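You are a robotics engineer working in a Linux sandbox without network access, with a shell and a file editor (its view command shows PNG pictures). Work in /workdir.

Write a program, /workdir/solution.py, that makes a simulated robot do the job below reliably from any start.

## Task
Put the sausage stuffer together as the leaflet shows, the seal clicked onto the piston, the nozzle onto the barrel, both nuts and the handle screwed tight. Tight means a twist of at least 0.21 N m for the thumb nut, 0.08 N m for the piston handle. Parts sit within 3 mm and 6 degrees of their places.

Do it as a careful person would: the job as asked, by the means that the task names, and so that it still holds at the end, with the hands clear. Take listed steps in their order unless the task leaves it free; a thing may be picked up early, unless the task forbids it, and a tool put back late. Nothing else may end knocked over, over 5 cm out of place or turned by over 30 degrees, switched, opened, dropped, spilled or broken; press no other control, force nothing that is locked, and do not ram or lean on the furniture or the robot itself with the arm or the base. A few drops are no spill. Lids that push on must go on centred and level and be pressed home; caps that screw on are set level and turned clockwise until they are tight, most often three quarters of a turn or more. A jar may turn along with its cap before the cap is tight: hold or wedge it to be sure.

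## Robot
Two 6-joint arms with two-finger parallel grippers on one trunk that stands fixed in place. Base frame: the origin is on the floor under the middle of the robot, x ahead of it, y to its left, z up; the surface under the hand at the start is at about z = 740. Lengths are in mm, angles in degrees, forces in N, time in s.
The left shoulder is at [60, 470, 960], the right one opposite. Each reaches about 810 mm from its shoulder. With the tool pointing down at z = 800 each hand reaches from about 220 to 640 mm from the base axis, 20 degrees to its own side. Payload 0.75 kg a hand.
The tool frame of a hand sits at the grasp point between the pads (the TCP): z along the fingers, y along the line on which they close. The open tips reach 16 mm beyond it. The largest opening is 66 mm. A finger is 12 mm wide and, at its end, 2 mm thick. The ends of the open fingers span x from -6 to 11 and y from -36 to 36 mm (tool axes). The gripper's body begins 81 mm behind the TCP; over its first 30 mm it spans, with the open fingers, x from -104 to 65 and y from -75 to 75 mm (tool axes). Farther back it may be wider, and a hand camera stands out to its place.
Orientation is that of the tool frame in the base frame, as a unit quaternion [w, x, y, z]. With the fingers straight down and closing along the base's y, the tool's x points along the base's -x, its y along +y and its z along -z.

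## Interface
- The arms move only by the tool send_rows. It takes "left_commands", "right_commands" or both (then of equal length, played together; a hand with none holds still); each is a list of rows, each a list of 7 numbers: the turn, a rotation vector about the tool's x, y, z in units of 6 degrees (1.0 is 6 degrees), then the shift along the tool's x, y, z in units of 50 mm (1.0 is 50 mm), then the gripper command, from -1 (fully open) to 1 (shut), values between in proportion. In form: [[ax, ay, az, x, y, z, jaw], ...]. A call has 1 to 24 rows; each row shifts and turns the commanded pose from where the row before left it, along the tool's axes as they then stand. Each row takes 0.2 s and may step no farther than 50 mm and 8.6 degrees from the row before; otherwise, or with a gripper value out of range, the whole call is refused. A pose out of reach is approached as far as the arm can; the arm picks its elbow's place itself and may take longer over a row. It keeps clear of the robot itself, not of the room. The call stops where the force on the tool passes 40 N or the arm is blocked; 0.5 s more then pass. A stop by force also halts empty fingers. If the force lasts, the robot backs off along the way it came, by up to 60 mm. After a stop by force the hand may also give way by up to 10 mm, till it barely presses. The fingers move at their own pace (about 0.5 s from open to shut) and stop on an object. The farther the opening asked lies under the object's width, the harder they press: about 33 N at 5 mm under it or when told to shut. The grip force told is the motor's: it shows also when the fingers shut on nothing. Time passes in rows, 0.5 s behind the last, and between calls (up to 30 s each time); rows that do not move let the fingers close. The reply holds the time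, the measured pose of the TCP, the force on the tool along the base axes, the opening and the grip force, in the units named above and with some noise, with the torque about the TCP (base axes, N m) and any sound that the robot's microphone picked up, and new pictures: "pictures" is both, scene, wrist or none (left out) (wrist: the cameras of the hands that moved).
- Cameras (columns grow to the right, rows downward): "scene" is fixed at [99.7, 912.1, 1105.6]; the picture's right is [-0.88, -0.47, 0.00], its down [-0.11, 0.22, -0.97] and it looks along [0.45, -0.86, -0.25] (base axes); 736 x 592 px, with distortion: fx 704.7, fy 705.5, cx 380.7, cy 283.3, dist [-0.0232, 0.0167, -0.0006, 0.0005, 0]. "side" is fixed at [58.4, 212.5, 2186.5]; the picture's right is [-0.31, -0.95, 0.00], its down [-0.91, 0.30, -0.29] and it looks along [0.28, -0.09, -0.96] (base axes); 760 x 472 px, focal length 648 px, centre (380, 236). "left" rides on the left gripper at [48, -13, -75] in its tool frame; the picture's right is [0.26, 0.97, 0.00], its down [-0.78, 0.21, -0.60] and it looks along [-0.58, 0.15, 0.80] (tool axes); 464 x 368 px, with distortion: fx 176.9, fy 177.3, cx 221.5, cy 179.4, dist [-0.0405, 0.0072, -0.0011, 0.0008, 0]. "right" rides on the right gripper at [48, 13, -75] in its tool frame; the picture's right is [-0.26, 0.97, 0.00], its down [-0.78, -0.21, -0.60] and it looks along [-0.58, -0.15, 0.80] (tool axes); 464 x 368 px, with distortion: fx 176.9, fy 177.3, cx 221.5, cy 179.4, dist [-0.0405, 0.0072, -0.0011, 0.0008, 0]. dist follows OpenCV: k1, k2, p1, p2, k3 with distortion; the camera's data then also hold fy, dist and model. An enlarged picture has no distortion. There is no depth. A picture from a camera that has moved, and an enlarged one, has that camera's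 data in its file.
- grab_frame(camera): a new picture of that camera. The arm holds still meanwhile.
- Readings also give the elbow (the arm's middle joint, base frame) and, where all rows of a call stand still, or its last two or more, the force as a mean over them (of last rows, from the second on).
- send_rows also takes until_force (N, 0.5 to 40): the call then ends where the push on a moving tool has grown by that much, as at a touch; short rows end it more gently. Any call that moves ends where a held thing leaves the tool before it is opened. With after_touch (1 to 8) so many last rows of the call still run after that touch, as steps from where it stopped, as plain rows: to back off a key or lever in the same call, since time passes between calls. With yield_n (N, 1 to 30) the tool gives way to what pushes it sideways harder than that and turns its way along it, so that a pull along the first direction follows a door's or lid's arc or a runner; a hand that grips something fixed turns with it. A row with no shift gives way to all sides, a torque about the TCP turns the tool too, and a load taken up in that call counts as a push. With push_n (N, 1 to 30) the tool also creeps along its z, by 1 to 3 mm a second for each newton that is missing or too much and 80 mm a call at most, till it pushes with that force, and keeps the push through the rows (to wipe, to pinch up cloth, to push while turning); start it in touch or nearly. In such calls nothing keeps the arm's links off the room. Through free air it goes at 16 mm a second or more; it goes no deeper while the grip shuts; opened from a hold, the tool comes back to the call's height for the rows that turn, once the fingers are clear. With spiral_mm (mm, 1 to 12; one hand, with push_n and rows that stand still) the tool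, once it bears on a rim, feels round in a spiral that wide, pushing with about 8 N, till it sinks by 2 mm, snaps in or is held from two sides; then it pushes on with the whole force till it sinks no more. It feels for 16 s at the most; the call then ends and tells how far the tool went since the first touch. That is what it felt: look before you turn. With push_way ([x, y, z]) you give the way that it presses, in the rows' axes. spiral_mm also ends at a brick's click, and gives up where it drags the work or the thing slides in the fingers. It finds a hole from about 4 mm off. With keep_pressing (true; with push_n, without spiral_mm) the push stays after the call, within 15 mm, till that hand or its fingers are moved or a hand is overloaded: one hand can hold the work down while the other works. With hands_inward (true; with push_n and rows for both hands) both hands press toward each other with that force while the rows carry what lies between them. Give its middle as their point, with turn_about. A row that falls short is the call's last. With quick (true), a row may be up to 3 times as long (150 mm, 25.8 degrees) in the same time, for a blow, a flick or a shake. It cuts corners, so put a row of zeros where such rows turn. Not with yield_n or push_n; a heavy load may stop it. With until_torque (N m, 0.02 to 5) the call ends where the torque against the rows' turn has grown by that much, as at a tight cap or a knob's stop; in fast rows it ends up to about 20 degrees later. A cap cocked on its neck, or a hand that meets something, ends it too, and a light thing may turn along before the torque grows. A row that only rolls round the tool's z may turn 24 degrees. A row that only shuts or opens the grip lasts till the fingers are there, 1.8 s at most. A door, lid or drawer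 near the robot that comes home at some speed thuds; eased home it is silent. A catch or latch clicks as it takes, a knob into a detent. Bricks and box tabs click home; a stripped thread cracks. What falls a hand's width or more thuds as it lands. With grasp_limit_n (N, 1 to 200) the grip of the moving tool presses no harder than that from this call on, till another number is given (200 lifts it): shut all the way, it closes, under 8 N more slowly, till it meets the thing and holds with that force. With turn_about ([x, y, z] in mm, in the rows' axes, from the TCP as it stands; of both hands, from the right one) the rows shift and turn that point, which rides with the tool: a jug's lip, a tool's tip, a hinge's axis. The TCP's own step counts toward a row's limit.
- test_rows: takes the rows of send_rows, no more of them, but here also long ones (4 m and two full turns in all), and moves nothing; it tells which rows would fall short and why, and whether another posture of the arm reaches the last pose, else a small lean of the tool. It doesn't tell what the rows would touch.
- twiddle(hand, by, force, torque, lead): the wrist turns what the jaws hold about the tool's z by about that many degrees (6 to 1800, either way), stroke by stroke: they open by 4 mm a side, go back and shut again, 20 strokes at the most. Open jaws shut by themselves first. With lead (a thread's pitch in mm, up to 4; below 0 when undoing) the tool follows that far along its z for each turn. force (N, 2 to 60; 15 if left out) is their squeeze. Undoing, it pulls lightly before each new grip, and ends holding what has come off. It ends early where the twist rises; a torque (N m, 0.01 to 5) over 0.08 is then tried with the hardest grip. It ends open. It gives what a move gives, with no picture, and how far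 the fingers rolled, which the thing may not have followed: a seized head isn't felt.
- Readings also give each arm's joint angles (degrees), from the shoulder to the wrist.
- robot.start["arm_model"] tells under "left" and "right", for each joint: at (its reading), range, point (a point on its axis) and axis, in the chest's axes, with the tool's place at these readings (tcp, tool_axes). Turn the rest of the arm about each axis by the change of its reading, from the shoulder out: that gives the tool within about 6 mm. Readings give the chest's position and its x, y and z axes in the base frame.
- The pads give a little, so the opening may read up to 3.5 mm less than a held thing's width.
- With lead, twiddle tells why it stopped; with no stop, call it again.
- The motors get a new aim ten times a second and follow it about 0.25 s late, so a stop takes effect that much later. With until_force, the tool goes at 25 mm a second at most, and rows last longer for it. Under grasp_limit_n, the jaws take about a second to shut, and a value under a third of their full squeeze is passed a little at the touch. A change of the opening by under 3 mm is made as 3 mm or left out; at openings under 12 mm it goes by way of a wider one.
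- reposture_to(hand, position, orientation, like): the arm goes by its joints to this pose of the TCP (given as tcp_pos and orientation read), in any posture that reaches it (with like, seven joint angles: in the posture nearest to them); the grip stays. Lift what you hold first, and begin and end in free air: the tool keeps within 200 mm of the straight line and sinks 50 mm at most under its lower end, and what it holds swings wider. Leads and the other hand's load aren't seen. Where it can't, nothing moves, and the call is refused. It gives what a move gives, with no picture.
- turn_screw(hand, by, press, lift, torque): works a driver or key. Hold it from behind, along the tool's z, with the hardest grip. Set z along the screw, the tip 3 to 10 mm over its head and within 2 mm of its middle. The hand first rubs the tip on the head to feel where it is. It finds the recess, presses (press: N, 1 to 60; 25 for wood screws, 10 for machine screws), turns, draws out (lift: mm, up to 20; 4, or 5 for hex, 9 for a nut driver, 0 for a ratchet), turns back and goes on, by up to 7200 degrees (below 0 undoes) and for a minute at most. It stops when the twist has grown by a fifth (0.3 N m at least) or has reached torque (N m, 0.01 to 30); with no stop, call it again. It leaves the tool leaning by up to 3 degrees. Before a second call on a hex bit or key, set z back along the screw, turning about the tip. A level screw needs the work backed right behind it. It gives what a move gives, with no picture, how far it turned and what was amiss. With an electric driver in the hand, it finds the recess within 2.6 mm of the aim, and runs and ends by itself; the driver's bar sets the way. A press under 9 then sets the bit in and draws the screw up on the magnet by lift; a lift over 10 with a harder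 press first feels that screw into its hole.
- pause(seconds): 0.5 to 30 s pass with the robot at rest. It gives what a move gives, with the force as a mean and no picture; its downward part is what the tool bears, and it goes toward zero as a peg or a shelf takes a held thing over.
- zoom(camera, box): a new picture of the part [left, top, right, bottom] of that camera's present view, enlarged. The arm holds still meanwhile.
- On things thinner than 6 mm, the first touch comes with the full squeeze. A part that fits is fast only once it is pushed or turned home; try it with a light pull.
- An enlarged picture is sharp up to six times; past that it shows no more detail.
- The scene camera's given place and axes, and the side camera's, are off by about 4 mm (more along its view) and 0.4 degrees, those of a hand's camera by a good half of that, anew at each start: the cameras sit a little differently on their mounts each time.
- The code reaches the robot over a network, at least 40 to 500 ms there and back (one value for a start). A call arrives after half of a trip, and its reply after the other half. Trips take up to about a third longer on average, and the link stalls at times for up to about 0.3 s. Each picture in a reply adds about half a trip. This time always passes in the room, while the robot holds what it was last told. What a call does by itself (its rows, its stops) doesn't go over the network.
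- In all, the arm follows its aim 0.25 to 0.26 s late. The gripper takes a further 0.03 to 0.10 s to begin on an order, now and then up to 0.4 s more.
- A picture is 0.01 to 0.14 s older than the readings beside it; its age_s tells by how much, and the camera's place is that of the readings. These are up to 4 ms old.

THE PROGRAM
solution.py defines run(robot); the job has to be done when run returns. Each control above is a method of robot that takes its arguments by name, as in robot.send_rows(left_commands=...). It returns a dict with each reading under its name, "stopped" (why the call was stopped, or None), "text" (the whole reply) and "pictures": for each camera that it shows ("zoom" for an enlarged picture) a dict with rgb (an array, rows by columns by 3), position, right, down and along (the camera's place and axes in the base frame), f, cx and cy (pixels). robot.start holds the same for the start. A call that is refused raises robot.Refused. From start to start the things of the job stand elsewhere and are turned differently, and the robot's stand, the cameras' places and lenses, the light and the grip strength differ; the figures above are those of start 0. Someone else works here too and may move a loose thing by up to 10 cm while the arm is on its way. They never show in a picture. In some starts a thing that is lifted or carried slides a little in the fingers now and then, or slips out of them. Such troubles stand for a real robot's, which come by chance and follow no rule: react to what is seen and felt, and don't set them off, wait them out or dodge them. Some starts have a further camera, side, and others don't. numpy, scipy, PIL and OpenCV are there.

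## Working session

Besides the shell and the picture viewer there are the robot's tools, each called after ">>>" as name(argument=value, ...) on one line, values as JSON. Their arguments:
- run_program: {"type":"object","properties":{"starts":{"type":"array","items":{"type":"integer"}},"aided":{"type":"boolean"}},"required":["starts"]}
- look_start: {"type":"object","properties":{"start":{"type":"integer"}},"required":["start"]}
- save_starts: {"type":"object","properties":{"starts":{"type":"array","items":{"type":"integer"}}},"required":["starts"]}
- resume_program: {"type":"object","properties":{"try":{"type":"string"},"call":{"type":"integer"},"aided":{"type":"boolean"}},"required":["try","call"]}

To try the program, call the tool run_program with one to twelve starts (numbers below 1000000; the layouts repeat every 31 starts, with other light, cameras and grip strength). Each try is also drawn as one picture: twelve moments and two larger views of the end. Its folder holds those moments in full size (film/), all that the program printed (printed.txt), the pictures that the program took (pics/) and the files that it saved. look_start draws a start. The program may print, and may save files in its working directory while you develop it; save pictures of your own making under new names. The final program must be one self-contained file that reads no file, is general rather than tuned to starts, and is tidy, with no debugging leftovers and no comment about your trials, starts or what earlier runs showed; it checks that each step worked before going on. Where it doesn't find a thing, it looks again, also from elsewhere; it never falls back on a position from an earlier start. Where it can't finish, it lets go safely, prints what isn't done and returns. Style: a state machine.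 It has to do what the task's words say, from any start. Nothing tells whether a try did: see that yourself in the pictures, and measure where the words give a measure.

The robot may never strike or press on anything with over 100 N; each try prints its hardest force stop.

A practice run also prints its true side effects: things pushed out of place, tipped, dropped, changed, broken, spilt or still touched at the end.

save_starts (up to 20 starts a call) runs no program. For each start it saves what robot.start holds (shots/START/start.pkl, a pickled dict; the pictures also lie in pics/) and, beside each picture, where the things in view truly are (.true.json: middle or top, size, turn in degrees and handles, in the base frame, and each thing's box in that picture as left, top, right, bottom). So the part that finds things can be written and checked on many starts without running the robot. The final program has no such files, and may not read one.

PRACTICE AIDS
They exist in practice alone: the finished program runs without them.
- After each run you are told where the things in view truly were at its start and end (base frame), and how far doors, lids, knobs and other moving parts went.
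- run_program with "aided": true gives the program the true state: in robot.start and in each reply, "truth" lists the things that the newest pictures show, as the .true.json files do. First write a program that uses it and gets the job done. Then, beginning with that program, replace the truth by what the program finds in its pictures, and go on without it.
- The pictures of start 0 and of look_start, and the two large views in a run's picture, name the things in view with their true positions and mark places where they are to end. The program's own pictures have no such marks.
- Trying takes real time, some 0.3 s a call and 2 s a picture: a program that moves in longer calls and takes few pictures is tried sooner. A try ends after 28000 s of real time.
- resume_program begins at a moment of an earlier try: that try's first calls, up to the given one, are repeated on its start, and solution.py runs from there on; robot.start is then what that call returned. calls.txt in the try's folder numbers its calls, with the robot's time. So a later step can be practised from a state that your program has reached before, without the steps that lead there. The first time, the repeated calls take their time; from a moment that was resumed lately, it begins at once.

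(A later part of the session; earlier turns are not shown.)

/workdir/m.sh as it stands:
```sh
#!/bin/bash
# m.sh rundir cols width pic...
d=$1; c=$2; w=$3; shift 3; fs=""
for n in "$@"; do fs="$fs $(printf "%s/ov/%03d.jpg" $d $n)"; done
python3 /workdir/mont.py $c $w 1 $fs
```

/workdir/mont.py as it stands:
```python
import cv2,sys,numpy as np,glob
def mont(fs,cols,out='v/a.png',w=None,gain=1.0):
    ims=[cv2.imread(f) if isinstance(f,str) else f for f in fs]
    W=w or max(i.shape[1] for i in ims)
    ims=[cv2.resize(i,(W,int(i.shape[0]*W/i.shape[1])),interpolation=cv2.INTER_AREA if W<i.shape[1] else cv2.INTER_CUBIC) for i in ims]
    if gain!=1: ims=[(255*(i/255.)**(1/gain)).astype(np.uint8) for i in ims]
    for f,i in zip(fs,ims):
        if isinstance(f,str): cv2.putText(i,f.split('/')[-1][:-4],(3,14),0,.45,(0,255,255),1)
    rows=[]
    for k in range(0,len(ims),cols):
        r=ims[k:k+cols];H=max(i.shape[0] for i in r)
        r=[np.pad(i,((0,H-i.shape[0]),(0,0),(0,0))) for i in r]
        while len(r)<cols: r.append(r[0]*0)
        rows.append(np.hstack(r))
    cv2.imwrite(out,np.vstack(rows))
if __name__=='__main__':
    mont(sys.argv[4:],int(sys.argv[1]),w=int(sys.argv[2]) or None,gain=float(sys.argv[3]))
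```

```bash
cd /workdir; cat src/harness.py; tail -60 runs/071_start2012/log.txt | cut -c1-220; ls runs/071_start2012 | head -30
```

```text
from dev import *
import rig as R, os, builtins, sys
from job import *
import job as J, traceback
os.makedirs('ov',exist_ok=True)
LOG=open('log.txt','a')
def say(*a): print(*a,file=LOG,flush=True)
STATE={'n':0,'calls':0,'wrench':[]}
def fmt(T): return '(%.1f %.1f %.1f | yaw %.1f tilt %.1f)'%(*T[:3,3],yaw_of(T),tilt_of(T))
def _read(self,picture,camera,names,slack=None,_o=R.Rig.read):
    W=self.world; fits=[]; of=World.fit
    def fit(w,p,c,n):
        T0=w.relative(n,c)[0]; f=of(w,p,c,n); fits.append((n,f,untwist(inv(T0)@f.pose),w.screens(c,n))); return f
    World.fit=fit
    try: seen=_o(self,picture,camera,names,slack)
    finally: World.fit=of
    tries=Counter(x[0] for x in fits)
    fits=[max([x for x in fits if x[0]==n],key=lambda x:(seen.get(n) is x[1],x[1].score)) for n in tries]
    STATE['n']+=1
    say('  pic %d %s f=%.0f:'%(STATE['n'],camera,picture.f),'; '.join('%s%s %.2f n%d s%.1f w%.0f %s'%(n+'*'*(tries[n]>2),'' if n in seen else ' REJECT',f.score,f.count,f.surprise,f.spread,' '.join('%.1f'%x for x in d)) for n,f,d,_ in fits))
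    from see import Outline
    im=(255*(picture.rgb[:,:,::-1]/255.)**.75).astype(np.uint8).copy()
    for n,f,_,scr in fits:
        o=Outline(picture,W.meshes(n),f.pose,scr,spacing=6)
        if len(o):
            for p in o.project(f.pose)[0]: cv2.circle(im,tuple(int(x) for x in p*16),12,(0,255,0) if n in seen else (255,0,255),-1,cv2.LINE_AA,4)
    cv2.imwrite('ov/%03d.jpg'%STATE['n'],im)
    return seen
R.Rig.read=_read
def _call(self,control,_o=R.Rig.call,**k):
    r=_o(self,control,**k); STATE['calls']+=1
    for t in r.get('truth',[]): STATE.setdefault('truth',{})[t['name']]=t
    extra=[l for l in r['text'].split('\n') if not l.startswith(('clock','left_','right_','left joints','right joints','chest','stops so far','picture','truth')) and l.strip()]
    if control!='zoom' and (r['stopped'] or extra): say('  call',STATE['calls'],control,r['stopped'],' / '.join(extra)[:400])
    return r
R.Rig.call=_call
def _zoom(self,camera,box=None,_o=R.Rig.zoom):
    STATE['calls']+=1; return _o(self,camera,box)
R.Rig.zoom=_zoom
def seed(job,start):
    W=job.world; tr=truth(start)
    for n,ts in tr.items():
        if n not in NAME: continue
        k=NAME[n]; ts=sorted([t for t in ts if t['centre'][0]<560 or k!='tray'],key=lambda t:-t['centre'][1])
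        for i,t in enumerate(ts):
            name=k if k not in('nut','tray') else (('left ','right ') if k=='tray' else ('first ','second '))[i if len(ts)>1 else int(t['centre'][1]<0)]+k
            T=true_pose(t)
            if k=='tray': T[2,3]=740
            W.put(name,T,(3,3,.3,.3,.3,3))
def save(job,tag):
    robot=job.robot; job.robot=None
    pickle.dump((job,STATE),open('state_%s.pkl'%tag,'wb')); job.robot=robot
    say('SAVED',tag,'at call',STATE['calls'])
def load(robot,path):
    job,st=pickle.load(open(path,'rb')); job.robot=robot; STATE.update(st); return job
def status(job,hand,tag=''):
    a=job.arms[hand]; say(tag,'tool',fmt(a.pose),'open %.1f'%a.opening,'F',np.round(a.force,1),'M',a.torque,'call',STATE['calls'])
def rel(job,name,other,tag=''):
    h=[h for h in SIDE if job.world.rides_on(name,h)]
    say(tag,name,'in',other,fmt(job.world.relative(name,other)[0]),'sd',np.round(job.world.doubt(name,other),1),'F',np.round(job.arms[h[0]].force,1) if h else '','call',STATE['calls'])
def inhand(job,hand,name,grasp): say('in hand',untwist(job.world.relative(name,hand)[0]@grasp.pose),job.world.doubt(name,hand),'open',job.arms[hand].opening)


import find as F
def draw_fit(picture,W,camera,name,f,ok):
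    STATE['n']+=1
    im=(255*(picture.rgb[:,:,::-1]/255.)**.75).astype(np.uint8).copy()
    o=Outline(picture,W.meshes(name),f.pose,W.screens(camera+' camera',name),spacing=6)
    if len(o):
        for p in o.project(f.pose)[0]: cv2.circle(im,tuple(int(x) for x in p*16),12,(0,255,0) if ok else (255,0,255),-1,cv2.LINE_AA,4)
    cv2.imwrite('ov/%03d.jpg'%STATE['n'],im)
def _try(self,picture,camera,name,rest,T,step,slack,_o=F.Finder.try_pose):
    f=_o(self,picture,camera,name,rest,T,step,slack)
    draw_fit(picture,self.world,camera,name,f,f.score>SURE)
    say('  pic %d try %s %s tilt%.0f %s f=%.0f score %.2f n%d s%.1f'%(STATE['n'],camera,name,tilt_of(rest.pose),'level' if slack[2]<1 else 'lean',picture.f,f.score,f.count,f.surprise),fmt(self.world.pose(camera+' camera')@f.pose))
    return f
F.Finder.try_pose=_try
def _sweep(world,picture,camera,name,area,rests,_o=F.sweep):
    t=time.time(); found,step=_o(world,picture,camera,name,area,rests)
    out=[]
    for s,r,T in found:
        if len(out)<3 and all(gap(T,U)[0]>40 for _,U in out): out.append((s,T))
    STATE['n']+=1; im=(255*(picture.rgb[:,:,::-1]/255.)**.75).astype(np.uint8).copy()
    im[abs(picture.field(0)[0])==0]//=2
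    for (s,T),c in zip(out,((0,255,0),(0,255,255),(0,0,255))):
        T=inv(world.pose(camera+' camera'))@T; o=Outline(picture,world.meshes(name),T,spacing=4)
        if len(o):
            for p in o.project(T)[0]: cv2.circle(im,tuple(int(x) for x in p*16),10,c,-1,cv2.LINE_AA,4)
    cv2.imwrite('ov/%03d.jpg'%STATE['n'],im)
    say('  pic %d sweep %s %s f=%.0f step %.1f %.1fs:'%(STATE['n'],camera,name,picture.f,step,time.time()-t),'; '.join('%.2f (%.0f %.0f)'%(s,*T[:2,3]) for s,T in out))
    return found,step
F.sweep=_sweep
def compare(job,s):
    L=pickle.load(open('/workdir/layouts.pkl','rb'))[s%31] if isinstance(s,int) else s
    W=job.world; out=[]
    for name in ['base',*TRAYS,*LOOSE_PARTS]:
        if name not in W.parts: out.append(name+' MISSING'); continue
        k=kind_of(name); T=W.pose(name); ts=[true_pose(t) for n,v in L.items() if NAME.get(n)==k for t in v]
        U=min(ts,key=lambda U:gap(U,T)[0]); per=RESTS[k][0].period; dy=(yaw_of(T)-yaw_of(U)+per/2)%per-per/2
        out.append('%s%s %s y%.0f t%.0f'%('BAD ' if np.linalg.norm(T[:2,3]-U[:2,3])>14 else '',name,np.round(T[:3,3]-U[:3,3]).astype(int),dy,tilt_of(T)))
    say('COMPARE',' | '.join(out))
def which_layout(job):
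    L=pickle.load(open('/workdir/layouts.pkl','rb')); p=job.robot.start['pictures']['scene']['position']
    return min(range(31),key=lambda k:gap(true_pose(L[k]['stuffer base'][0]),job.world.pose('base'))[0]+gap(true_pose(L[k]['stuffer base'][0]),job.world.pose('base'))[1])


def _facing(picture,group,T,screens,beyond,_o=F.facing):
    a=_o(picture,group,T,screens,beyond); say('  pic facing',a); return a
F.facing=R.facing=_facing
def wrap_method(cls,name,before=None,after=None):
    o=getattr(cls,name)
    def w(self,*a,**k):
        if before: before(self,*a,**k)
        r=o(self,*a,**k)
        if after: after(self,r,*a,**k)
        return r
    w.__name__=name; setattr(cls,name,w)
def ins(s,tag): say(' ',tag,s.name,'h %.1f'%s.height,fmt(inv(s.seat)@s.world.relative(s.name,s.joint.target)[0]),'F',np.round(s.arm.force,1),'open %.1f'%s.arm.opening,'call',STATE['calls'])
wrap_method(Insertion,'push',after=lambda s,r,*a,**k: ins(s,'push%s'%(a,)))
wrap_method(Insertion,'line_up',after=lambda s,r,*a,**k: ins(s,'lined up sd%s'%np.round(s.world.doubt(s.name,s.joint.target),1)))
wrap_method(Insertion,'start_thread',after=lambda s,r,*a,**k: ins(s,'started'))
wrap_method(Hands,'reach_for',before=lambda s,n,m: say(' REACH',n,m.hand,'cost %.1f'%m.cost,'lean %.0f'%(180-tilt_of(s.world.pose(n)@m.grasp.pose)),fmt(s.world.pose(n)),'to',fmt(m.way[-1]) if len(m.way) else '','call',STATE['calls']),after=lambda s,r,n,m: status(s,m.hand,'  gripped'))
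wrap_method(Hands,'put_down',before=lambda s,h,T: say(' PUT',h,fmt(T)))
wrap_method(Hands,'drag',after=lambda s,r,d: say(' DRAGGED',fmt(s.world.pose('base')),'planned',fmt(d.move.way[-1])))
wrap_method(Job,'is_seated',after=lambda s,r,n: say(' SEATED',n,r,np.round(misfit(s.world,n),1),fmt(s.world.locals[n])))
wrap_method(Job,'see_seal',after=lambda s,r: say(' SEAL',fmt(s.world.locals['seal'])))
wrap_method(Screwing,'regrip',after=lambda s,r,*a: say('  regrip h %.1f wound %.0f open %.1f'%(s.height,s.wound,s.arm.opening),fmt(s.world.locals[s.name]),'off',np.round(s.arm.pose[:3,3]-s.world.pose(s.name)[:3,3],1),'call',STATE['calls']))
wrap_method(Arm,'roll',after=lambda s,r,a,*x,**k: a>0 and say('   roll %.0f'%a,r,'q5 %.0f'%s.q[5],'M %.2f'%s.torque[2],'F',np.round(s.force,1),'open %.1f'%s.opening))
def _print(*a):
    builtins.print(*a)
    if a and a[0]=='planning again:':
        t=a[1]; say(' SHUN',t,[(h,fmt(T)) for h,T in t.dead_ends],' > '.join(f.name for f in traceback.extract_tb(t.__traceback__) if f.name!='w'),'call',STATE['calls'])
J.print=_print
def _trouble(s,state,t):
    say('TROUBLE',state,repr(t),'call',STATE['calls'])
    if not isinstance(t,Trouble): say(traceback.format_exc())
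    else: say('   at',' > '.join(f.name for f in traceback.extract_tb(t.__traceback__) if f.name!='w'))
wrap_method(Job,'after_trouble',before=_trouble)
def _played(s,r,aims,**k):
    if 'mean force' in s.rig.reply['text'] and not s.rig.reply['stopped']: STATE['wrench'].append((s.hand,s.q,s.lag-s.sag,s.force,s.torque))
    if 'out of reach' in s.rig.reply['text']: say('   SHORT q',np.round(s.q),'aims',[np.round(inverses(s.hand,a)) for a in aims[::max(1,len(aims)//8)]])
wrap_method(Arm,'play',after=_played)
T0=time.time()
def drive(job,state='SURVEY',stop=(),most=99):
    """Run with a saved state before each step; stop before the given states."""
    plain=job.states
    def hook(k):
        def go():
            job.states=plain; save(job,'%d'%STATE['calls']); job.states=hooked
            say('STATE',k,'clock %.0f real %.0f'%(job.reply['clock'],time.time()-T0))
            if k in stop or sum(job.troubles.values())>most: return 'END'
            return plain[k]()
        return go
    hooked={k:hook(k) for k in plain}; job.states=hooked
    job.run(state); say('END done',sorted(job.done),'clock %.0f real %.0f'%(job.reply['clock'],time.time()-T0))

DROPS={}
def plan_drops(robot,count,names=None):
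    rng=np.random.default_rng(int(abs(sum(robot.start['left_tcp_pos'])*10+sum(robot.start['pictures']['scene']['position'])*1000)))
    for n in rng.permutation(names or list(LOOSE_PARTS))[:count]: DROPS[str(n)]=rng.uniform(.15,.8)
    say('DROPS',DROPS)
def _follow(self,path,forces=None,rest=1,_o=Arm.follow,**k):
    n=self.holding
    if n in DROPS and sys._getframe(1).f_code.co_name=='travel':
        P=np.array([forward(self.hand,q)[:3,3] for q in path]); d=np.linalg.norm(P[:,:2]-P[0,:2],axis=1)
        if d[-1]>80:
            i=int(np.argmax(d>DROPS.pop(n)*d[-1]))
            _o(self,path[:i+1],None,0); say('DROPPING',n,fmt(self.world.pose(n)),'call',STATE['calls'])
            self.holding=None; self.jaws(self.opening+25); self.jaws(0); self.world.forget(n)
            raise Dropped('the %s was let fall'%n)
    return _o(self,path,forces,rest,**k)
Arm.follow=_follow
wrap_method(Arm,'make_way',after=lambda s,r: r and say('  MADE WAY',s.hand,' > '.join(f.name for f in traceback.extract_stack()[-7:-2] if f.name!='w')))
wrap_method(Job,'recover',after=lambda s,r: say(' RECOVERED',r,'; '.join(n+fmt(s.world.pose(n)) for n in s.todo if n in s.world.parts and (tilt_of(s.world.pose(n))>3 or n==s.todo[0]))))
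  pic 470 try left first nut tilt58 level f=1029 score 0.13 n107 s0.7 (350.3 395.3 752.7 | yaw 16.9 tilt 58.0)
  pic 471 try left first nut tilt58 lean f=1029 score 0.11 n109 s1.0 (350.4 395.6 752.1 | yaw 10.4 tilt 52.0)
  pic 472 try left first nut tilt180 level f=1029 score 0.16 n142 s2.4 (359.6 387.9 763.8 | yaw -12.1 tilt 180.0)
  pic 473 try left first nut tilt180 lean f=1029 score 0.11 n145 s1.3 (359.4 389.3 764.3 | yaw -10.4 tilt 175.3)
  pic 474 try left first nut tilt90 level f=1029 score 0.19 n128 s1.1 (370.4 389.6 758.5 | yaw -92.7 tilt 90.0)
  pic 475 try left first nut tilt90 lean f=1029 score 0.15 n133 s0.7 (369.9 390.1 758.2 | yaw -97.6 tilt 88.0)
  pic 476 try left first nut tilt0 level f=1029 score 0.10 n100 s1.0 (356.0 390.7 743.9 | yaw 13.4 tilt 0.0)
  pic 477 try left first nut tilt0 lean f=1029 score 0.13 n101 s1.8 (357.2 390.2 745.1 | yaw 16.1 tilt 5.5)
  pic 478 try left first nut tilt90 level f=1029 score 0.24 n111 s0.6 (348.3 383.8 758.7 | yaw 89.5 tilt 90.0)
  pic 479 try left first nut tilt90 lean f=1029 score 0.30 n104 s1.3 (347.4 383.4 756.9 | yaw 71.8 tilt 81.7)
  pic 480 try left first nut tilt90 level f=1029 score 0.22 n109 s0.2 (347.5 384.5 758.5 | yaw 108.4 tilt 90.0)
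  pic 481 try left first nut tilt90 lean f=1029 score 0.25 n103 s1.0 (347.2 385.7 757.6 | yaw 95.8 tilt 85.5)
  pic 482 try left first nut tilt58 level f=1029 score 0.23 n108 s0.3 (344.9 385.2 752.6 | yaw 47.8 tilt 58.0)
  pic 483 try left first nut tilt58 lean f=1029 score 0.26 n107 s1.8 (345.6 384.5 754.8 | yaw 51.6 tilt 65.0)
  pic 484 try left first nut tilt58 level f=1029 score 0.23 n108 s0.7 (344.7 383.0 752.5 | yaw 56.9 tilt 57.9)
  pic 485 try left first nut tilt58 lean f=1029 score 0.21 n109 s1.0 (345.1 384.1 753.1 | yaw 69.9 tilt 61.5)
  pic 486 try left first nut tilt180 level f=1029 score 0.23 n145 s0.7 (354.0 385.8 763.3 | yaw 6.4 tilt 180.0)
  pic 487 try left first nut tilt180 lean f=1029 score 0.22 n142 s0.6 (354.6 385.8 762.8 | yaw 9.2 tilt 177.2)
  pic 488 try left first nut tilt180 level f=1029 score 0.20 n143 s0.7 (354.4 385.8 763.6 | yaw 10.9 tilt 180.0)
  pic 489 try left first nut tilt180 lean f=1029 score 0.22 n143 s0.4 (355.3 385.8 763.8 | yaw 15.9 tilt 177.7)
  pic 490 try left first nut tilt0 level f=1029 score 0.21 n101 s0.5 (354.4 387.1 744.0 | yaw 6.7 tilt 0.0)
  pic 491 try left first nut tilt0 lean f=1029 score 0.20 n100 s0.4 (355.1 387.3 743.8 | yaw 3.0 tilt 1.9)
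  pic 492 sweep left first nut f=1038 step 2.1 0.1s: 0.87 (432 379)
  pic 493 try left first nut tilt58 level f=1038 score 0.10 n106 s0.2 (408.0 396.5 752.7 | yaw 14.1 tilt 58.0)
  pic 494 try left first nut tilt58 lean f=1038 score 0.09 n105 s0.5 (407.6 396.9 752.6 | yaw 16.5 tilt 60.4)
  pic 495 try left first nut tilt90 level f=1038 score 0.24 n103 s0.9 (431.5 390.7 758.4 | yaw -93.5 tilt 90.0)
  pic 496 try left first nut tilt90 lean f=1038 score 0.20 n113 s0.7 (432.4 390.9 758.7 | yaw -86.9 tilt 93.6)
  pic 497 try left first nut tilt90 level f=1038 score 0.53 n103 s1.1 (430.7 376.9 758.2 | yaw -93.6 tilt 90.0)
  pic 498 try left first nut tilt90 lean f=1038 score 0.54 n103 s1.1 (431.3 376.8 758.7 | yaw -88.8 tilt 92.9)
  pic 499 try left first nut tilt90 level f=1038 score 0.44 n135 s0.6 (405.8 378.8 758.5 | yaw 85.1 tilt 90.0)
  pic 500 try left first nut tilt90 lean f=1038 score 0.54 n103 s1.2 (404.7 378.7 758.3 | yaw 79.4 tilt 85.5)
  pic 501 right f=1006: second nut 0.97 n93 s0.8 w1 0.1 -0.1 -0.2 0.0 0.0 0.0
  pic 502 right f=811: handle 0.81 n168 s0.4 w1 0.4 0.6 -1.0 0.0 -0.0 0.0
 RECOVERED NUT first nut(415.0 530.5 758.8 | yaw -157.4 tilt 90.2)
SAVED 490 at call 490
STATE NUT clock 776 real 1085
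 REACH first nut left cost 8.0 lean 46 (415.0 530.5 758.8 | yaw -157.4 tilt 90.2) to (542.0 189.0 740.0 | yaw 95.8 tilt 0.0) call 490
  pic 503 left f=909: first nut* 0.53 n194 s1.0 w7 0.8 -0.1 0.5 -0.2 0.1 -0.3
  pic 504 left f=702: first nut* 0.54 n204 s1.1 w3 0.2 -0.7 -0.6 -0.0 0.1 -0.3
  pic 505 left f=967: first nut REJECT 0.42 n325 s1.2 w3 -0.2 0.6 0.1 -0.1 0.0 0.1
TROUBLE NUT Trouble('the first nut is not where it was') call 497
   at run > go > fit_screw > bring > fetch > relay > take > reach_for > approach > watch
SAVED 497 at call 497
STATE RECOVER clock 794 real 1096
  pic 506 scene f=2055: base 0.81 n724 s0.6 w1 0.6 1.0 -0.6 0.0 -0.0 0.0
  pic 507 left f=1049: first nut 0.66 n109 s1.1 w3 0.9 1.3 0.5 -0.1 -0.1 0.2
  pic 508 right f=1021: second nut 1.00 n94 s0.8 w1 -0.1 0.0 -0.4 0.0 0.0 0.0
  pic 509 right f=812: handle 0.82 n168 s0.4 w1 0.3 0.5 -0.7 0.0 -0.0 0.0
 RECOVERED NUT first nut(415.8 530.7 758.3 | yaw -157.2 tilt 90.1)
SAVED 507 at call 507
STATE NUT clock 806 real 1114
 REACH first nut left cost 8.0 lean 46 (415.8 530.7 758.3 | yaw -157.2 tilt 90.1) to (583.1 258.9 740.0 | yaw 120.4 tilt 0.0) call 507
  pic 510 left f=898: first nut* 0.55 n190 s1.0 w4 0.7 -0.9 -0.2 -0.1 -0.0 -0.0
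  pic 511 left f=715: first nut* 0.53 n210 s0.7 w2 -0.0 -0.2 -0.3 -0.0 0.0 -0.1
  pic 512 left f=978: first nut REJECT 0.40 n323 s0.5 w25 0.5 -0.1 -0.7 0.0 -0.0 -0.0
TROUBLE NUT Trouble('the first nut is not where it was') call 513
   at run > go > fit_screw > bring > fetch > relay > take > reach_for > approach > watch
SAVED 513 at call 513
STATE GIVE UP clock 819 real 1128
END done ['barrel', 'bridge', 'nozzle', 'piston', 'seal'] clock 832 real 1139
calls.txt
film
film.png
log.txt
ov
pics
printed.txt
solution.py
state_380.pkl
state_383.pkl
state_400.pkl
state_426.pkl
state_443.pkl
state_445.pkl
state_454.pkl
state_456.pkl
state_465.pkl
state_467.pkl
state_490.pkl
state_497.pkl
state_507.pkl
state_513.pkl
```

```bash
cd /workdir; cat src/see.py; cat src/plan.py
```

```text
from parts import *

# ------------------------------------------------------------ edge fitting

RANDOM = np.random.default_rng(0)
EDGE_NOISE = 0.05


def camera_frame(data):
    axes = np.array([data["right"], data["down"], data["along"]], float).T
    return frame(data["position"], Rotation.from_matrix(axes).as_matrix())


def smooth(image, sigma):
    return cv2.GaussianBlur(image, (0, 0), sigma)


class Lens:
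    """A camera without distortion."""

    def __init__(self, f, centre, size):
        self.f, self.centre, self.size = float(f), np.array(centre, float), np.array(size)

    def pixel(self, points):
        return self.centre + self.f * points[..., :2] / np.maximum(points[..., 2:], 1e-3)


class Picture(Lens):
    """An enlarged (and so undistorted) picture."""

    def __init__(self, data):
        self.rgb = np.asarray(data["rgb"])[:, :, :3]
        super().__init__(data["f"], (data["cx"], data["cy"]), self.rgb.shape[1::-1])
        self.stated = camera_frame(data)
        self.tones = smooth(np.sqrt(self.rgb.astype(np.float32) + 8), 0.7)
        self.fields = {}

    def sample(self, uv):
        uv = uv.astype(np.float32)
        return cv2.remap(self.tones, uv[..., 0], uv[..., 1], cv2.INTER_LINEAR, borderMode=cv2.BORDER_REPLICATE)

    def without(self, screens):
        """A copy with no edges where the given meshes are."""
        mask = np.zeros(self.tones.shape[:2], np.uint8)
        for mesh, T in screens:
            corners = apply(T, mesh.triangles)
            for triangle in np.clip(self.pixel(corners[(corners[..., 2] > 8).all(1)]), -9000, 9000):
                cv2.fillConvexPoly(mask, triangle.round().astype(np.int32), 1)
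        other = copy.copy(self)
        other.fields = {0: self.field(0) * (cv2.dilate(mask, np.ones((5, 5), np.uint8)) == 0)}
        return other

    def field(self, level):
        """Three complex edge maps, blurred by 2**level: any edge (at twice its angle), redness, lightness."""
        if level not in self.fields:
            if level == 0:
                tones = smooth(self.tones, 0.7)
                g = (cv2.Sobel(tones, cv2.CV_32F, 1, 0) + 1j * cv2.Sobel(tones, cv2.CV_32F, 0, 1)) / 8
                red, light = g[..., 0] - g[..., 1], g.mean(2)
                maps = [(g ** 2).mean(2) / (1.3 * smooth((abs(g) ** 2).mean(2), 1.3) + 0.06 ** 2),
                        red / np.sqrt(1.3 * smooth(abs(red) ** 2, 1.3) + 0.25 ** 2),
                        light / np.sqrt(1.3 * smooth(abs(light) ** 2, 1.3) + 0.25 ** 2)]
            else:
                sigma = 1.2 * math.sqrt(3) * 2 ** (level - 1)
                maps = [2 * (smooth(m.real, sigma) + 1j * smooth(m.imag, sigma)) for m in self.field(level - 1)]
            maps = np.array(maps, np.complex64)
            maps[:, [0, -1]] = maps[:, :, [0, -1]] = 0
            self.fields[level] = maps
        return self.fields[level]


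class Outline:
    """The visible edge points of a group of meshes at the pose T before the camera, `beyond` or more off its axis."""

    def __init__(self, picture, group, T, screens=(), spacing=4.0, margin=-3, beyond=0):
        self.picture = picture
        found = []
        for mesh, local in group:
            points, tangents, outward, colours, contour = mesh.outline(inv(T @ local)[:3, 3], spacing / picture.f)
            R = local[:3, :3].T
            found.append((apply(local, points), tangents @ R, outward @ R, colours, contour))
        points, tangents, outward, colours, contour = (np.concatenate(c) for c in zip(*found))
        lifted = apply(T, points + 0.5 * outward)
        uv = picture.pixel(lifted)
        keep = (lifted[:, 2] > 15) & (uv > -margin).all(1) & (uv < picture.size - 1 + margin).all(1)
        for mesh, at in [(m, T @ local) for m, local in group] + list(screens):
            back = inv(at)
            keep[keep] = ~mesh.hides(back[:3, 3], apply(back, lifted[keep]))
        keep &= np.linalg.norm(points[:, :2], axis=1) >= beyond
        self.points, self.tangents, self.outward = points[keep], tangents[keep], outward[keep]
        self.colours, self.contour = colours[keep], contour[keep]
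        self.shares = np.ones(len(self))

    def __len__(self):
        return len(self.points)

    def project(self, T):
        """Pixels, outward normals, and the shift along them for a twist of the group."""
        X = apply(T, self.points)
        f, uv = self.picture.f, self.picture.pixel(X)
        xy, depth = X[:, :2] / X[:, 2:], X[:, 2:]
        along, out = (v[:, :2] - xy * v[:, 2:] for v in (self.tangents @ T[:3, :3].T, self.outward @ T[:3, :3].T))
        normals = unit(along[:, ::-1] * [1, -1] + 1e-12)
        normals *= np.where(np.einsum("ij,ij->i", normals, out) < 0, -1, 1)[:, None]
        g = (np.c_[normals, -np.einsum("ij,ij->i", normals, xy)] * f / depth) @ T[:3, :3]
        return uv, normals, np.c_[g, np.radians(cross(self.points, g))]

    def even(self, T, reach):
        """Let edges within `reach` pixels of each other count as one, and those that run a common way for less."""
        uv, normals = (v @ [1, 1j] for v in self.project(T)[:2])
        shares = 1 / np.exp(-abs(uv[:, None] - uv) ** 2 / reach ** 2).sum(1)
        self.shares = shares / np.sqrt((normals[:, None] * normals.conj()).real ** 8 @ shares)
        return self

    def scores(self, T, poses, level):
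        """How well the picture's edges agree with the outline at each of many poses near T."""
        normals = self.project(T)[1] @ [1, 1j]
        signed = np.flatnonzero(self.contour & (self.colours != STEEL))
        index = np.r_[np.arange(len(self)), signed]
        layer = np.r_[np.zeros(len(self), int), np.where(self.colours[signed] == RED, 1, 2)]
        weight = np.r_[normals ** 2, np.where(self.colours[signed] == BLACK, 1, -1) * normals[signed]]
        X = poses[:, :3].astype(np.float32) @ np.r_[self.points[index].T, [np.ones(len(index))]].astype(np.float32)
        scale = np.float32(self.picture.f) / np.maximum(X[:, 2], 10)
        (width, height), centre = self.picture.size, (self.picture.centre + 0.5).astype(np.float32)
        u = np.clip(X[:, 0] * scale + centre[0], 0, width - 1).astype(np.int32)
        v = np.clip(X[:, 1] * scale + centre[1], 0, height - 1).astype(np.int32)
        seen = self.picture.field(level).ravel()[(layer * height + v) * width + u]
        shares = self.shares[index] / max(self.shares[index].sum(), 1e-6)
        return (seen @ (shares * weight.conj()).astype(np.complex64)).real

    def match(self, T, sigma):
        """For each point the offset of the likeliest edge of the right kind, its weight, and the Jacobian."""
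        uv, normals, J = self.project(T)
        reach = np.ceil(2.5 * sigma + 1)
        offsets = np.arange(-reach - 0.5, reach + 0.6, 0.5)
        line = uv[:, None] + offsets[:, None] * normals[:, None]
        side = normals[:, None, ::-1] * [1.2, -1.2]
        tones = sum(self.picture.sample(line + k * side) for k in (-1, 0, 1)) / 3
        slope = tones[:, 2:] - tones[:, :-2]
        strength = np.sqrt((slope ** 2).mean(2))
        light, redness = slope.mean(2), slope[..., 0] - slope[..., 1]
        for colour, fits in ((RED, redness < 0), (BLACK, light > 0), (WHITE, light < 0)):
            mine = (self.contour & (self.colours == colour))[:, None]
            strength = np.where(mine & ~fits, 0.3 * strength, strength)
        offsets, mid, before, after = offsets[2:-2], strength[:, 1:-1], strength[:, :-2], strength[:, 2:]
        clear = np.clip(mid - EDGE_NOISE, 0, None)
        score = clear / (clear + 0.25) * np.exp(-0.5 * (offsets / (sigma + 0.5)) ** 2)
        k = np.argmax(score * ((mid >= before) & (mid > after)), 1)
        i = np.arange(len(k))
        m, b, a, c = mid[i, k], before[i, k], after[i, k], clear[i, k]
        offset = offsets[k] + 0.25 * np.clip((a - b) / np.maximum(2 * m - a - b, 1e-6), -1, 1)
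        return offset, (c / (c + 0.12)) * ((m >= b) & (m > a)), J


def twists(d):
    poses = np.tile(np.eye(4), (len(d), 1, 1))
    poses[:, :3, :3] = Rotation.from_rotvec(d[:, 3:], degrees=True).as_matrix()
    poses[:, :3, 3] = d[:, :3]
    return poses


def search(picture, group, T0, covariance, screens=()):
    """The pose within the given uncertainty at which the outline agrees best with the picture."""
    outline = Outline(picture, group, T0, screens, spacing=4.0)
    if len(outline) > 200:
        outline = Outline(picture, group, T0, screens, spacing=len(outline) / 45)
    if len(outline) < 12:
        return T0
    J = outline.project(T0)[2]
    prior, pixels = np.linalg.inv(covariance), J.T @ J / len(J)
    spread = math.sqrt(np.trace(pixels @ covariance))
    if spread < 0.8:
        return T0
    d = RANDOM.multivariate_normal(np.zeros(6), 1.7 * covariance, int(np.clip(300 * spread, 500, 4000)))
    top = int(np.clip(np.log2(spread / 2), 0, 3))
    for level in [*range(top, 0, -1), min(top, 1), 0, 0]:
        score = outline.scores(T0, T0 @ twists(d), level) - 0.004 * np.einsum("ij,jk,ik->i", d, prior, d)
        best = d[np.argsort(-score)[:30]]
        jitter = np.linalg.inv(pixels / (0.7 * 2 ** level) ** 2 + 4 * prior)
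        d = np.r_[best, np.repeat(best, 16, 0) + RANDOM.multivariate_normal(np.zeros(6), jitter, 16 * len(best))]
    return T0 @ twist(best[0])


class Fit:
    """The pose before the camera that fits a group of meshes to a picture's edges, given a prior."""

    def __init__(self, picture, group, T0, covariance, screens=()):
        prior, T = np.linalg.inv(covariance), search(picture, group, T0, covariance, screens)
        self.information, self.gradient = np.zeros((6, 6)), np.zeros(6)
        self.score, self.count, self.spread = 0.0, 0, 0.0
        for step, sigma in enumerate((1.5, 1.2, 1.0, 0.7, 0.5, 0.5)):
            if step % 3 == 0:
                outline = Outline(picture, group, T, screens)
            if len(outline) < 12:
                break
            offset, weight, J = outline.match(T, sigma)
            known, d = untwist(inv(T0) @ T), np.zeros(6)
            for _ in range(4):
                w = weight / (1 + ((offset - J @ d) / (1.2 * sigma)) ** 2) ** 2 / (2.5 * sigma) ** 2
                H, g = J.T @ (w[:, None] * J), J.T @ (w * offset)
                d = np.linalg.solve(H + prior, g - prior @ known)
            T = T @ twist(d)
            self.information, self.gradient = H, g - H @ d
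        else:
            self.score, self.count = float(outline.scores(T, T[None], 0)[0]), len(outline)
            self.spread = math.sqrt(np.trace(J.T @ J @ covariance) / len(J))
        self.pose = T
        known = untwist(inv(T0) @ T)
        self.surprise = math.sqrt(known @ prior @ known)

    @property
    def convincing(self):
        """The wider the search was (`spread`, in pixels), the better the edges have to agree."""
        return (self.count >= 20 and self.surprise < 6 and self.score > 0.4 + 0.01 * min(self.spread, 15)
                and self.score * math.sqrt(self.count) > 2 + 1.2 * math.log1p(self.spread))


def is_inverted(picture, T):
    """Whether a picture shows a nut's brass collar where the pose T before the camera has its black top."""
    ring = apply(T, np.array([7 * heading(angle) + 19.7 * UP for angle in range(0, 360, 30)]))
    tones = picture.sample(picture.pixel(ring)[None])[0]
    return unit(T[:3, 3]) @ T[:3, 2] < -0.3 and np.median(tones[:, 1] / tones[:, 2]) > 1.35


def facing(picture, group, T, screens, beyond):
    """The turn about its axis at which a nearly symmetric part agrees best with a picture; None if in doubt.
    Only what lies `beyond` that far from the axis tells."""
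    turns = np.arange(-9, 351, 2.0)
    for level in (0, 1):
        evidence = []
        for near in turns.reshape(-1, 10):
            middle = T @ rz(near.mean())
            outline = Outline(picture, group, middle, screens, beyond=beyond)
            evidence += list((outline.scores(middle, T @ np.array([rz(a) for a in near]), level) - 0.2) * len(outline))
        best = turns[np.argmax(evidence)]
        if max(evidence) > np.array(evidence)[abs(wrap(turns - best)) > 25].max() + 9 + 3 * level:
            return best
    return None
from route import *

# ------------------------------------------------- grasps, rests and joints

Grasp = namedtuple("Grasp", "pose width opening cost")
Rest = namedtuple("Rest", "pose period")
Joint = namedtuple("Joint", "target seats out entry precision span mating")
Move = namedtuple("Move", "cost hand grasp way")


def pinch(p, camera_side, lean=0.0, depth=0.0):
    """The tool frame whose pads meet at p, `depth` beyond the TCP."""
    return tool_frame(p, camera_side, lean) @ shift(-1.5 - 0.11 * depth, 0, -depth)


def nip(p, camera_side, lean):
    """The tool frame whose fingertips have their lowest corner at p."""
    return tool_frame(p, camera_side, lean) @ shift(-TIP_X - 8 * np.sign(lean), 0, -TIP_Z)


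def post_grasps(y):
    return [Grasp(pinch((0, y, 64), side, lean, 6), 16, 34, 0) for side in range(0, 360, 15) for lean in (55, 68, -50)]


def wall_grasps(leans):
    rim = (39.5, 0, BARREL_TOP - 10)
    return [Grasp(rz(around) @ pinch(rim, side, lean), 3 + (lean / 24) ** 2, 26, (lean / 20) ** 2)
            for around in range(0, 360, 15) for side in (90, -90) for lean in leans]


# The grasps, in a part's own frame, in which it can be fitted.
GRASPS = {
    "barrel": wall_grasps(range(-30, 31, 15)),
    "nozzle": [Grasp(rx(roll) @ pinch((47, 0, 0), side, sign * lean, depth), 18.5, 40,
                     (roll / 25) ** 2 + ((lean - 20) / 40) ** 2 + (depth - 5) / 5)
               for side, sign in ((0, 1), (180, -1)) for roll in range(-30, 31, 15)
               for lean in range(-15, 61, 15) for depth in (5, 10)],
    "seal": [Grasp(rz(around) @ nip((32.9, -2 * np.sign(side * lean), 5), side, lean), 7, 24, 0)
             for around in range(0, 360, 20) for side in (90, -90) for lean in (54, -44)],
    "piston": [Grasp(pinch((0, 0, 160), side, lean, 3), 16, 40, (lean / 45) ** 2)
               for side in range(0, 360, 20) for lean in (0, 20, 40, 60, 75, -20, -40)],
    "bridge": [Grasp(nip((0, y, 2.5), side, lean), 34, 56, (lean / 25) ** 2 + (y / 20) ** 2)
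               for y in (0, 20, -20) for side in (90, -90) for lean in range(-30, 46, 15)],
    "nut": [Grasp(tool_frame((0, 0, z), side), 28.5, opening, cost + (z - 20) / 4)
            for side in range(30, 360, 60) for z in (20, 25) for opening, cost in ((48, 0), (38, 1.5))],
    "handle": [Grasp(tool_frame((0, 0, 24), side), 26, opening, cost)
               for side in (0, 180) for opening, cost in ((46, 0), (36, 1.5))],
}
# Further grasps, good for moving a part to another place or onto another side.
SPARE_GRASPS = {
    "barrel": wall_grasps((-45, 45)), "bridge": [],
    "nozzle": [Grasp(rx(roll) @ pinch((x, 0, 0), side, lean, 10), width, width + 16, 1 + (roll / 25) ** 2)
               for x, width in ((14, 30), (64, 17.5), (80, 16.5)) for roll in (-20, 0, 20)
               for side in (0, 180) for lean in (-25, 0, 25)],
< truncated lines 293-307 >
...ET_GRASPS = [Grasp(shift(68, 0, OUTLET_Z) @ rx(roll) @ pinch((0, 0, 0), side, lean, depth), 22, opening, depth / 8)
                 for roll in range(0, 360, 15) for side in (0, 180) for lean in (0, 15, -15)
                 for depth, opening in ((8, 38), (12, 32))]
# Grasps for the seal where it lies askew on the piston's head.
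ASKEW_GRASPS = [Grasp(rz(around) @ nip((32.9, -2 * np.sign(side * lean), z), side, lean), 7, opening, cost + z / 2)
                for around in range(0, 360, 15) for side in (90, -90) for lean in (70, 54, 38, -28, -44, -60)
                for z in (4, 6.5) for opening, cost in ((22, 0), (16, 1))]
# Places for the shut fingers beside the seal, from which they can nudge it towards its -x.
SEAL_NUDGES = [Grasp(rz(around) @ nip((x, 0, 4.5), side, lean), 0, 0, (around / 20) ** 2 + (x - 48) / 5)
               for x in (48, 53) for around in range(-45, 46, 15) for side in (90, -90)
               for lean in (70, 54, 38, -28, -44, -60)]
PRESS_GAP = 6.0
SEAL_PRESSES = [Grasp(nip((0, 0, 12 + PRESS_GAP), side, lean), 64, 64, 0)
                for side in range(0, 360, 10) for lean in (54, -48)]


def lying(kind, R, period=360):
    """The rest of a part that is turned by R, with its middle over the origin."""
    x, y, _ = apply(R, MESH[kind].middle)
    return Rest(shift(-x, -y, -apply(R, MESH[kind].triangles)[..., 2].min()) @ R, period)


# How a part can lie on a level surface, the usual way first, and the turn after which it looks the same.
RESTS = {
    "base": [Rest(np.eye(4), 360)],
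    "tray": [Rest(rz(105), 180)],
    "barrel": [Rest(np.eye(4), 360), *[lying("barrel", ry(88.7) @ rz(roll)) for roll in (66, -66)],
               lying("barrel", rx(180))],
    "nozzle": [lying("nozzle", ry(5.8)), Rest(shift(-50, 0, 20), 360)],
    "seal": [Rest(np.eye(4), 1), lying("seal", ry(19))],
    "piston": [Rest(np.eye(4), 60), lying("piston", ry(100))],
    "bridge": [Rest(np.eye(4), 180)],
    "nut": [Rest(np.eye(4), 60), *[lying("nut", ry(tilt) @ rz(30)) for tilt in (90, 58)], lying("nut", rx(180), 60)],
    "handle": [Rest(np.eye(4), 180), lying("handle", rx(90)), lying("handle", rx(180), 180)],
}


def turned(seat, step):
    return [seat @ rz(angle) for angle in range(0, 360, step)]


# Where each part belongs: its seats in the target, the way out of them, how far out it first meets
# the target, how well it has to be lined up there, the size of the view for that, and what it may touch.
JOINTS = {
    "barrel": Joint("base", [shift(z=CUP_FLOOR)], UP, 33, (0.4, 0.4, 0.8, 0.4, 0.4, 0.6), 70, ["base"]),
    "nozzle": Joint("barrel", [shift(COLLAR_X, 0, OUTLET_Z) @ rx(roll) for roll in range(-75, 76, 15)],
                    heading(0), 19, (0.6, 0.3, 0.3, 99, 0.6, 0.6), 55, ["base", "barrel"]),
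    "seal": Joint("piston", turned(shift(z=17), 20), UP, 170, (1, 1, 1.5, 1.5, 1.5, 99), 55, ["piston"]),
    "piston": Joint("barrel", turned(shift(z=4), 15), UP, 106, (0.5, 0.5, 1, 0.5, 0.5, 99), 55, ["barrel", "base"]),
    "bridge": Joint("base", turned(shift(z=POST_SHOULDER), 180), UP, 57, (0.5, 0.5, 1, 0.5, 0.5, 0.4), 95,
                    ["base", "piston"]),
    "nut": Joint("base", [seat for y in (POST_Y, -POST_Y) for seat in turned(shift(0, y, NUT_SEAT), 20)],
                 UP, 8, (0.3, 0.3, 0.6, 1, 1, 99), 35, ["base", "bridge"]),
    "handle": Joint("piston", turned(shift(z=ROD_TOP), 20), UP, 9, (0.3, 0.3, 0.6, 1, 1, 99), 50, ["piston"]),
}
NUTS = ("first nut", "second nut")
LOOSE_PARTS = ("barrel", "nozzle", "seal", "piston", "bridge", *NUTS, "handle")
HOVER, BACK_OFF, RELAY_COST = 16.0, 45.0, 6.0
GRIPPER_CORNERS = np.array([(x, y, z) for x, half, z in ((-5, 8, 16), (10, 8, 16), (-23, 76, -76), (23, 76, -76),
                                                         (-100, 24, -100), (65, 20, -76)) for y in (half, -half)])


def is_mounted(world, name):
    return name in world.parts and world.parents[name] == JOINTS[kind_of(name)].target


def free_seats(world, name):
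    joint = JOINTS[kind_of(name)]
    taken = [world.locals[nut][:3, 3] for nut in NUTS if name in NUTS and nut != name and is_mounted(world, nut)]
    return [seat for seat in joint.seats if all(np.linalg.norm(seat[:3, 3] - p) > 30 for p in taken)]


def rank(T):
    """0 for a part that is the right way up, 1 on its side, 2 upside down."""
    return round(tilt_of(T) / 90)


class Planner:
    """Chooses hands, grasps and places, for the world as it stands or as it might."""

    def __init__(self, world):
        self.world = world
        self.rooms = {hand: Room(world, hand, other_arm=False, table_weight=4) for hand in SIDE}

    def effort(self, hand, poses):
        """The strain of poses of a hand, and more for those that leave the arm nothing in reserve
        or are like one that it has lately failed to get to. It is endless for those in the table."""
        q = self.world.postures(hand, poses)
        lowest = (poses[..., 2, :3] @ GRIPPER_CORNERS.T).min(-1) + poses[..., 2, 3]
        cost = np.where(lowest > TABLE, strain(q) + (np.fmax(42 - q[..., 2], 0) / 3) ** 2, np.inf)
        for T in [T for failed, T in self.world.dead_ends if failed == hand]:
            off = poses - T
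            cost = cost + 5 * ((np.linalg.norm(off[..., :3, 3], axis=-1) < 150)
                               & (np.linalg.norm(off[..., :3, :3], axis=(-1, -2)) < 0.55))
        return cost

    def clearance(self, hand, poses, opening, load=(), mating=(), least=40.0, floor=1.0):
        for T, q in zip(poses, self.world.postures(hand, poses)):
            if least > floor:
                least = min(least, self.rooms[hand].clearance(q, opening, load, [*mating, "table"], T, floor))
        return least

    def choose(self, name, ways, grasps, mating=(), hands=tuple(SIDE), extra=0.0, back_off=BACK_OFF):
        """The easiest move of a part, or None. Each way lists the poses that the part has to take."""
        world, at, ways, options = self.world, self.world.pose(name), np.array(ways), []
        if not len(ways):
            return None
        G = np.array([g.pose for g in grasps]).reshape(-1, 1, 4, 4)
        approach = at @ G @ [shift(z=-back) for back in (0, back_off / 2, back_off)]
        for hand in hands:
            taking = self.effort(hand, approach).max(1)
            usable = np.flatnonzero(np.isfinite(taking))
            costs = self.effort(hand, ways @ G[usable, None]).max(2, initial=0) + extra
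            for g, row in zip(usable, costs + taking[usable, None]):
                options += [(row[w] + grasps[g].cost, hand, g, w) for w in np.argsort(row)[:12] if np.isfinite(row[w])]
        spare, best, group = {}, None, world.group(name)
        for cost, hand, g, w in sorted(options)[:2000]:
            if best is not None and cost > best.cost - 0.4:
                break
            grasp = grasps[g]
            if (hand, g) not in spare:
                closing = [self.rooms[hand].finger_room(approach[g, 0], width, [part for part, _ in group])
                           for width in np.arange(grasp.width, grasp.opening, 6)]
                spare[hand, g] = self.clearance(hand, approach[g], grasp.opening, least=min(closing, default=40))
            if spare[hand, g] > 1:
                load = [(part, inv(grasp.pose) @ local) for part, local in group]
                least = self.clearance(hand, ways[w, ::-1] @ grasp.pose, grasp.width + 7, load, mating, spare[hand, g])
                cost += (max(9 - least, 0) / 4) ** 2
                if least > 1 and (best is None or cost < best.cost):
                    best = Move(cost, hand, grasp, ways[w])
        return best

    def take(self, name, grasps, hands=tuple(SIDE), back_off=BACK_OFF):
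        """The easiest way of merely taking hold of a part, or None."""
        return self.choose(name, np.zeros((1, 0, 4, 4)), grasps, hands=hands, back_off=back_off)

    def onward(self, hand, ways, mating=(), extra=0.0):
        """The easiest of some ways for the part that a hand holds, or None."""
        load, opening = self.world.group(hand), self.world.openings[hand] + 7
        held = next(local for part, local in load if self.world.parents[part] == hand)
        costs, options = self.effort(hand, ways @ inv(held)).max(1) + extra, []
        for w in np.argsort(costs)[:min(60, np.isfinite(costs).sum())]:
            if not options or costs[w] < min(options)[0]:
                least = self.clearance(hand, ways[w, ::-1] @ inv(held), opening, load, mating, floor=-2)
                options += [(costs[w] + (max(9 - least, 0) / 4) ** 2, w)] if least > -2 else []
        return ways[min(options)[1]] if options else None

    def ways_in(self, name):
        joint = JOINTS[kind_of(name)]
        steps = np.linspace(joint.entry + HOVER, 0, 2 + joint.entry // 60)
        target, seats = self.world.pose(joint.target), free_seats(self.world, name)
        return np.array([[target @ frame(x * joint.out) @ seat for x in steps] for seat in seats])

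    def direct(self, name):
        """The move that brings a part from where it lies into its seat, or None."""
        return self.choose(name, self.ways_in(name), GRASPS[kind_of(name)], JOINTS[kind_of(name)].mating)

    def spots(self, name, any_way_up=False):
        """Free places on the table and the trays for a part: upright, or on its side if it is upside down now."""
        world, kind, scatter, count = self.world, kind_of(name), np.random.default_rng(0), 6000
        low, high = work_area(world)
        rests = np.array([rest.pose for rest in RESTS[kind][:1 if kind in ("nozzle", "seal") else 2]])
        if not any_way_up:
            rests = rests[-1:] if rank(world.pose(name)) == 2 else rests[:1]
        places = twists(scatter.uniform((max(low[0], 215), low[1], 0, 0, 0, -180), (*high, 0, 0, 0, 180), (count, 6)))
        places[:, 2, 3] = np.minimum(floor_height(world, places[:, :3, 3]), TRAY_FLOOR)
        alike = [T for rest in rests for T in turned(rest, max(RESTS[kind][0].period, 60))]
        poses = places @ scatter.choice(alike, count)
        X = scatter.permutation(PART_POINTS[kind])[:30] @ poses[:, :3, :3].transpose(0, 2, 1) + poses[:, None, :3, 3]
        X[..., 2] = np.minimum(X[..., 2], TABLE + 9)
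        room = self.rooms["left"].gaps(X.reshape(-1, 3), ["table", *[part for part, _ in world.group(name)]])
        inside = ((X[..., :2] > low) & (X[..., :2] < high)).all((1, 2))
        return poses[inside & (room.reshape(count, -1).min(1) > 10)]

    def put_aside(self, name, spots, extra):
        """The easiest move of a part to one of the spots, each with an extra cost."""
        reach = [np.maximum(np.linalg.norm(spots[:, :3, 3] - shoulder(hand), axis=1),
                            np.linalg.norm(self.world.pose(name)[:3, 3] - shoulder(hand))) for hand in SIDE]
        guess = extra + (np.maximum(np.min(reach, 0) - 630, 0) / 50) ** 2 + 1000 * (np.min(reach, 0) > 790)
        order = np.argsort(guess)[:min(250, np.isfinite(extra).sum())]
        ways = np.stack([shift(z=30) @ spots[order], spots[order]], 1)
        return self.choose(name, ways, GRASPS[kind_of(name)] + SPARE_GRASPS[kind_of(name)], extra=extra[order])

    def prospects(self, name, poses):
        """For each pose of a part: about how hard it is to fit from there, and how remote it is otherwise."""
        grasps = GRASPS[kind_of(name)]
        G, onward, remote = np.array([g.pose for g in grasps]), [], []
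        ranks = np.array([rank(T) for T in poses])
        for hand in SIDE:
            giving = self.effort(hand, self.ways_in(name) @ G[:, None, None]).max(2).min(1)
            giving += [g.cost for g in grasps]
            best = np.argsort(giving)[:24]
            onward.append((self.effort(hand, poses[:, None] @ G[best]) + giving[best]).min(1))
            remote.append(giving.min() + np.maximum(np.linalg.norm(poses[:, :3, 3] - shoulder(hand), axis=1), 450) / 15)
        return np.where(ranks == 0, np.min(onward, 0), np.inf), np.min(remote, 0) + 30 * ranks

    def moves(self, name, relays=3, aside=None, spots=None):
        """The moves that bring a part into its seat, by way of other places if need be; none if there is no way.
        With `aside`, the planner of the world in which the first move is made, that one is to one of `spots`."""
        direct = None if aside else self.direct(name)
        found = [[direct]] if direct else []
        if relays and (not direct or direct.cost > RELAY_COST + 4):
            spots = self.spots(name) if spots is None else spots
            onward, remote = self.prospects(name, np.r_[spots, [self.world.pose(name)]])
            nearer = np.where((remote < remote[-1] - 4) | bool(aside), remote, np.inf)
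            tries = [(onward[:-1], 0)] * 4 + [(nearer[:-1], relays - 1)] * 3 * (not direct and relays > 1)
            for extra, further in tries:
                move = (aside or self).put_aside(name, spots, extra)
                if move:
                    off = np.linalg.norm(spots - move.way[-1], axis=(1, 2))
                    rest = Planner(self.world.imagine(name, move.way[-1])).moves(name, further)
                    if rest:
                        found.append([move._replace(cost=move.cost - extra[off.argmin()] + RELAY_COST), *rest])
                        break
                    extra[off < 30] = np.inf
                else:
                    extra[:] = np.inf
        return min(found, key=lambda moves: sum(move.cost for move in moves), default=[])

    def detour(self, name):
        """Like `moves`, for a part on its side that can't be righted where it lies: it is first laid elsewhere."""
        spots = [T for T in self.spots(name, any_way_up=True) if rank(T) == 1 and T[0, 3] > 330]
        return self.moves(name, 3, self, np.array(spots)) if spots and rank(self.world.pose(name)) == 1 else []

    def swivel(self):
        """The move that slides the lying barrel round to where it can be taken by its mouth, or None."""
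        room, at, (low, high) = self.rooms["left"], self.world.pose("barrel"), work_area(self.world)
        middle, ways, costs = apply(at, (0, 0, BARREL_TOP / 2)), [], []

        def spare(T):
            X = apply(T, PART_POINTS["barrel"])
            return min(room.nearest(X, ["table", "barrel"]), (X[:, :2] - low).min(), (high - X[:, :2]).min())

        least = min(spare(at) - 1, 3)
        for course in [length * heading(side) for length in (30, 80, 140) for side in range(0, 360, 45)]:
            for angle in range(-150, 151, 30):
                way = [frame(s * course) @ about(middle, rz(s * angle)) @ at for s in np.arange(1, 8) / 7]
                move = (all(spare(T) > least for T in way)
                        and Planner(self.world.imagine("barrel", way[-1])).take("barrel", GRASPS["barrel"]))
                if move:
                    ways.append(way)
                    costs.append(move.cost + abs(angle) / 90 + np.linalg.norm(course) / 100)
        return self.choose("barrel", ways, OUTLET_GRASPS, room.names, extra=np.array(costs))
```

```bash
cd /workdir; ./m.sh runs/071_start2012 3 500 503 504 505 507 510 512; ls runs/071_start2012/pics | tail -30
```

```text
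535_zoom.json
535_zoom.png
536_zoom.json
536_zoom.png
537_zoom.json
537_zoom.png
538_zoom.json
538_zoom.png
539_zoom.json
539_zoom.png
541_zoom.json
541_zoom.png
543_zoom.json
543_zoom.png
546_zoom.json
546_zoom.png
554_zoom.json
554_zoom.png
555_zoom.json
555_zoom.png
556_zoom.json
556_zoom.png
557_zoom.json
557_zoom.png
559_zoom.json
559_zoom.png
561_zoom.json
561_zoom.png
563_zoom.json
563_zoom.png
```

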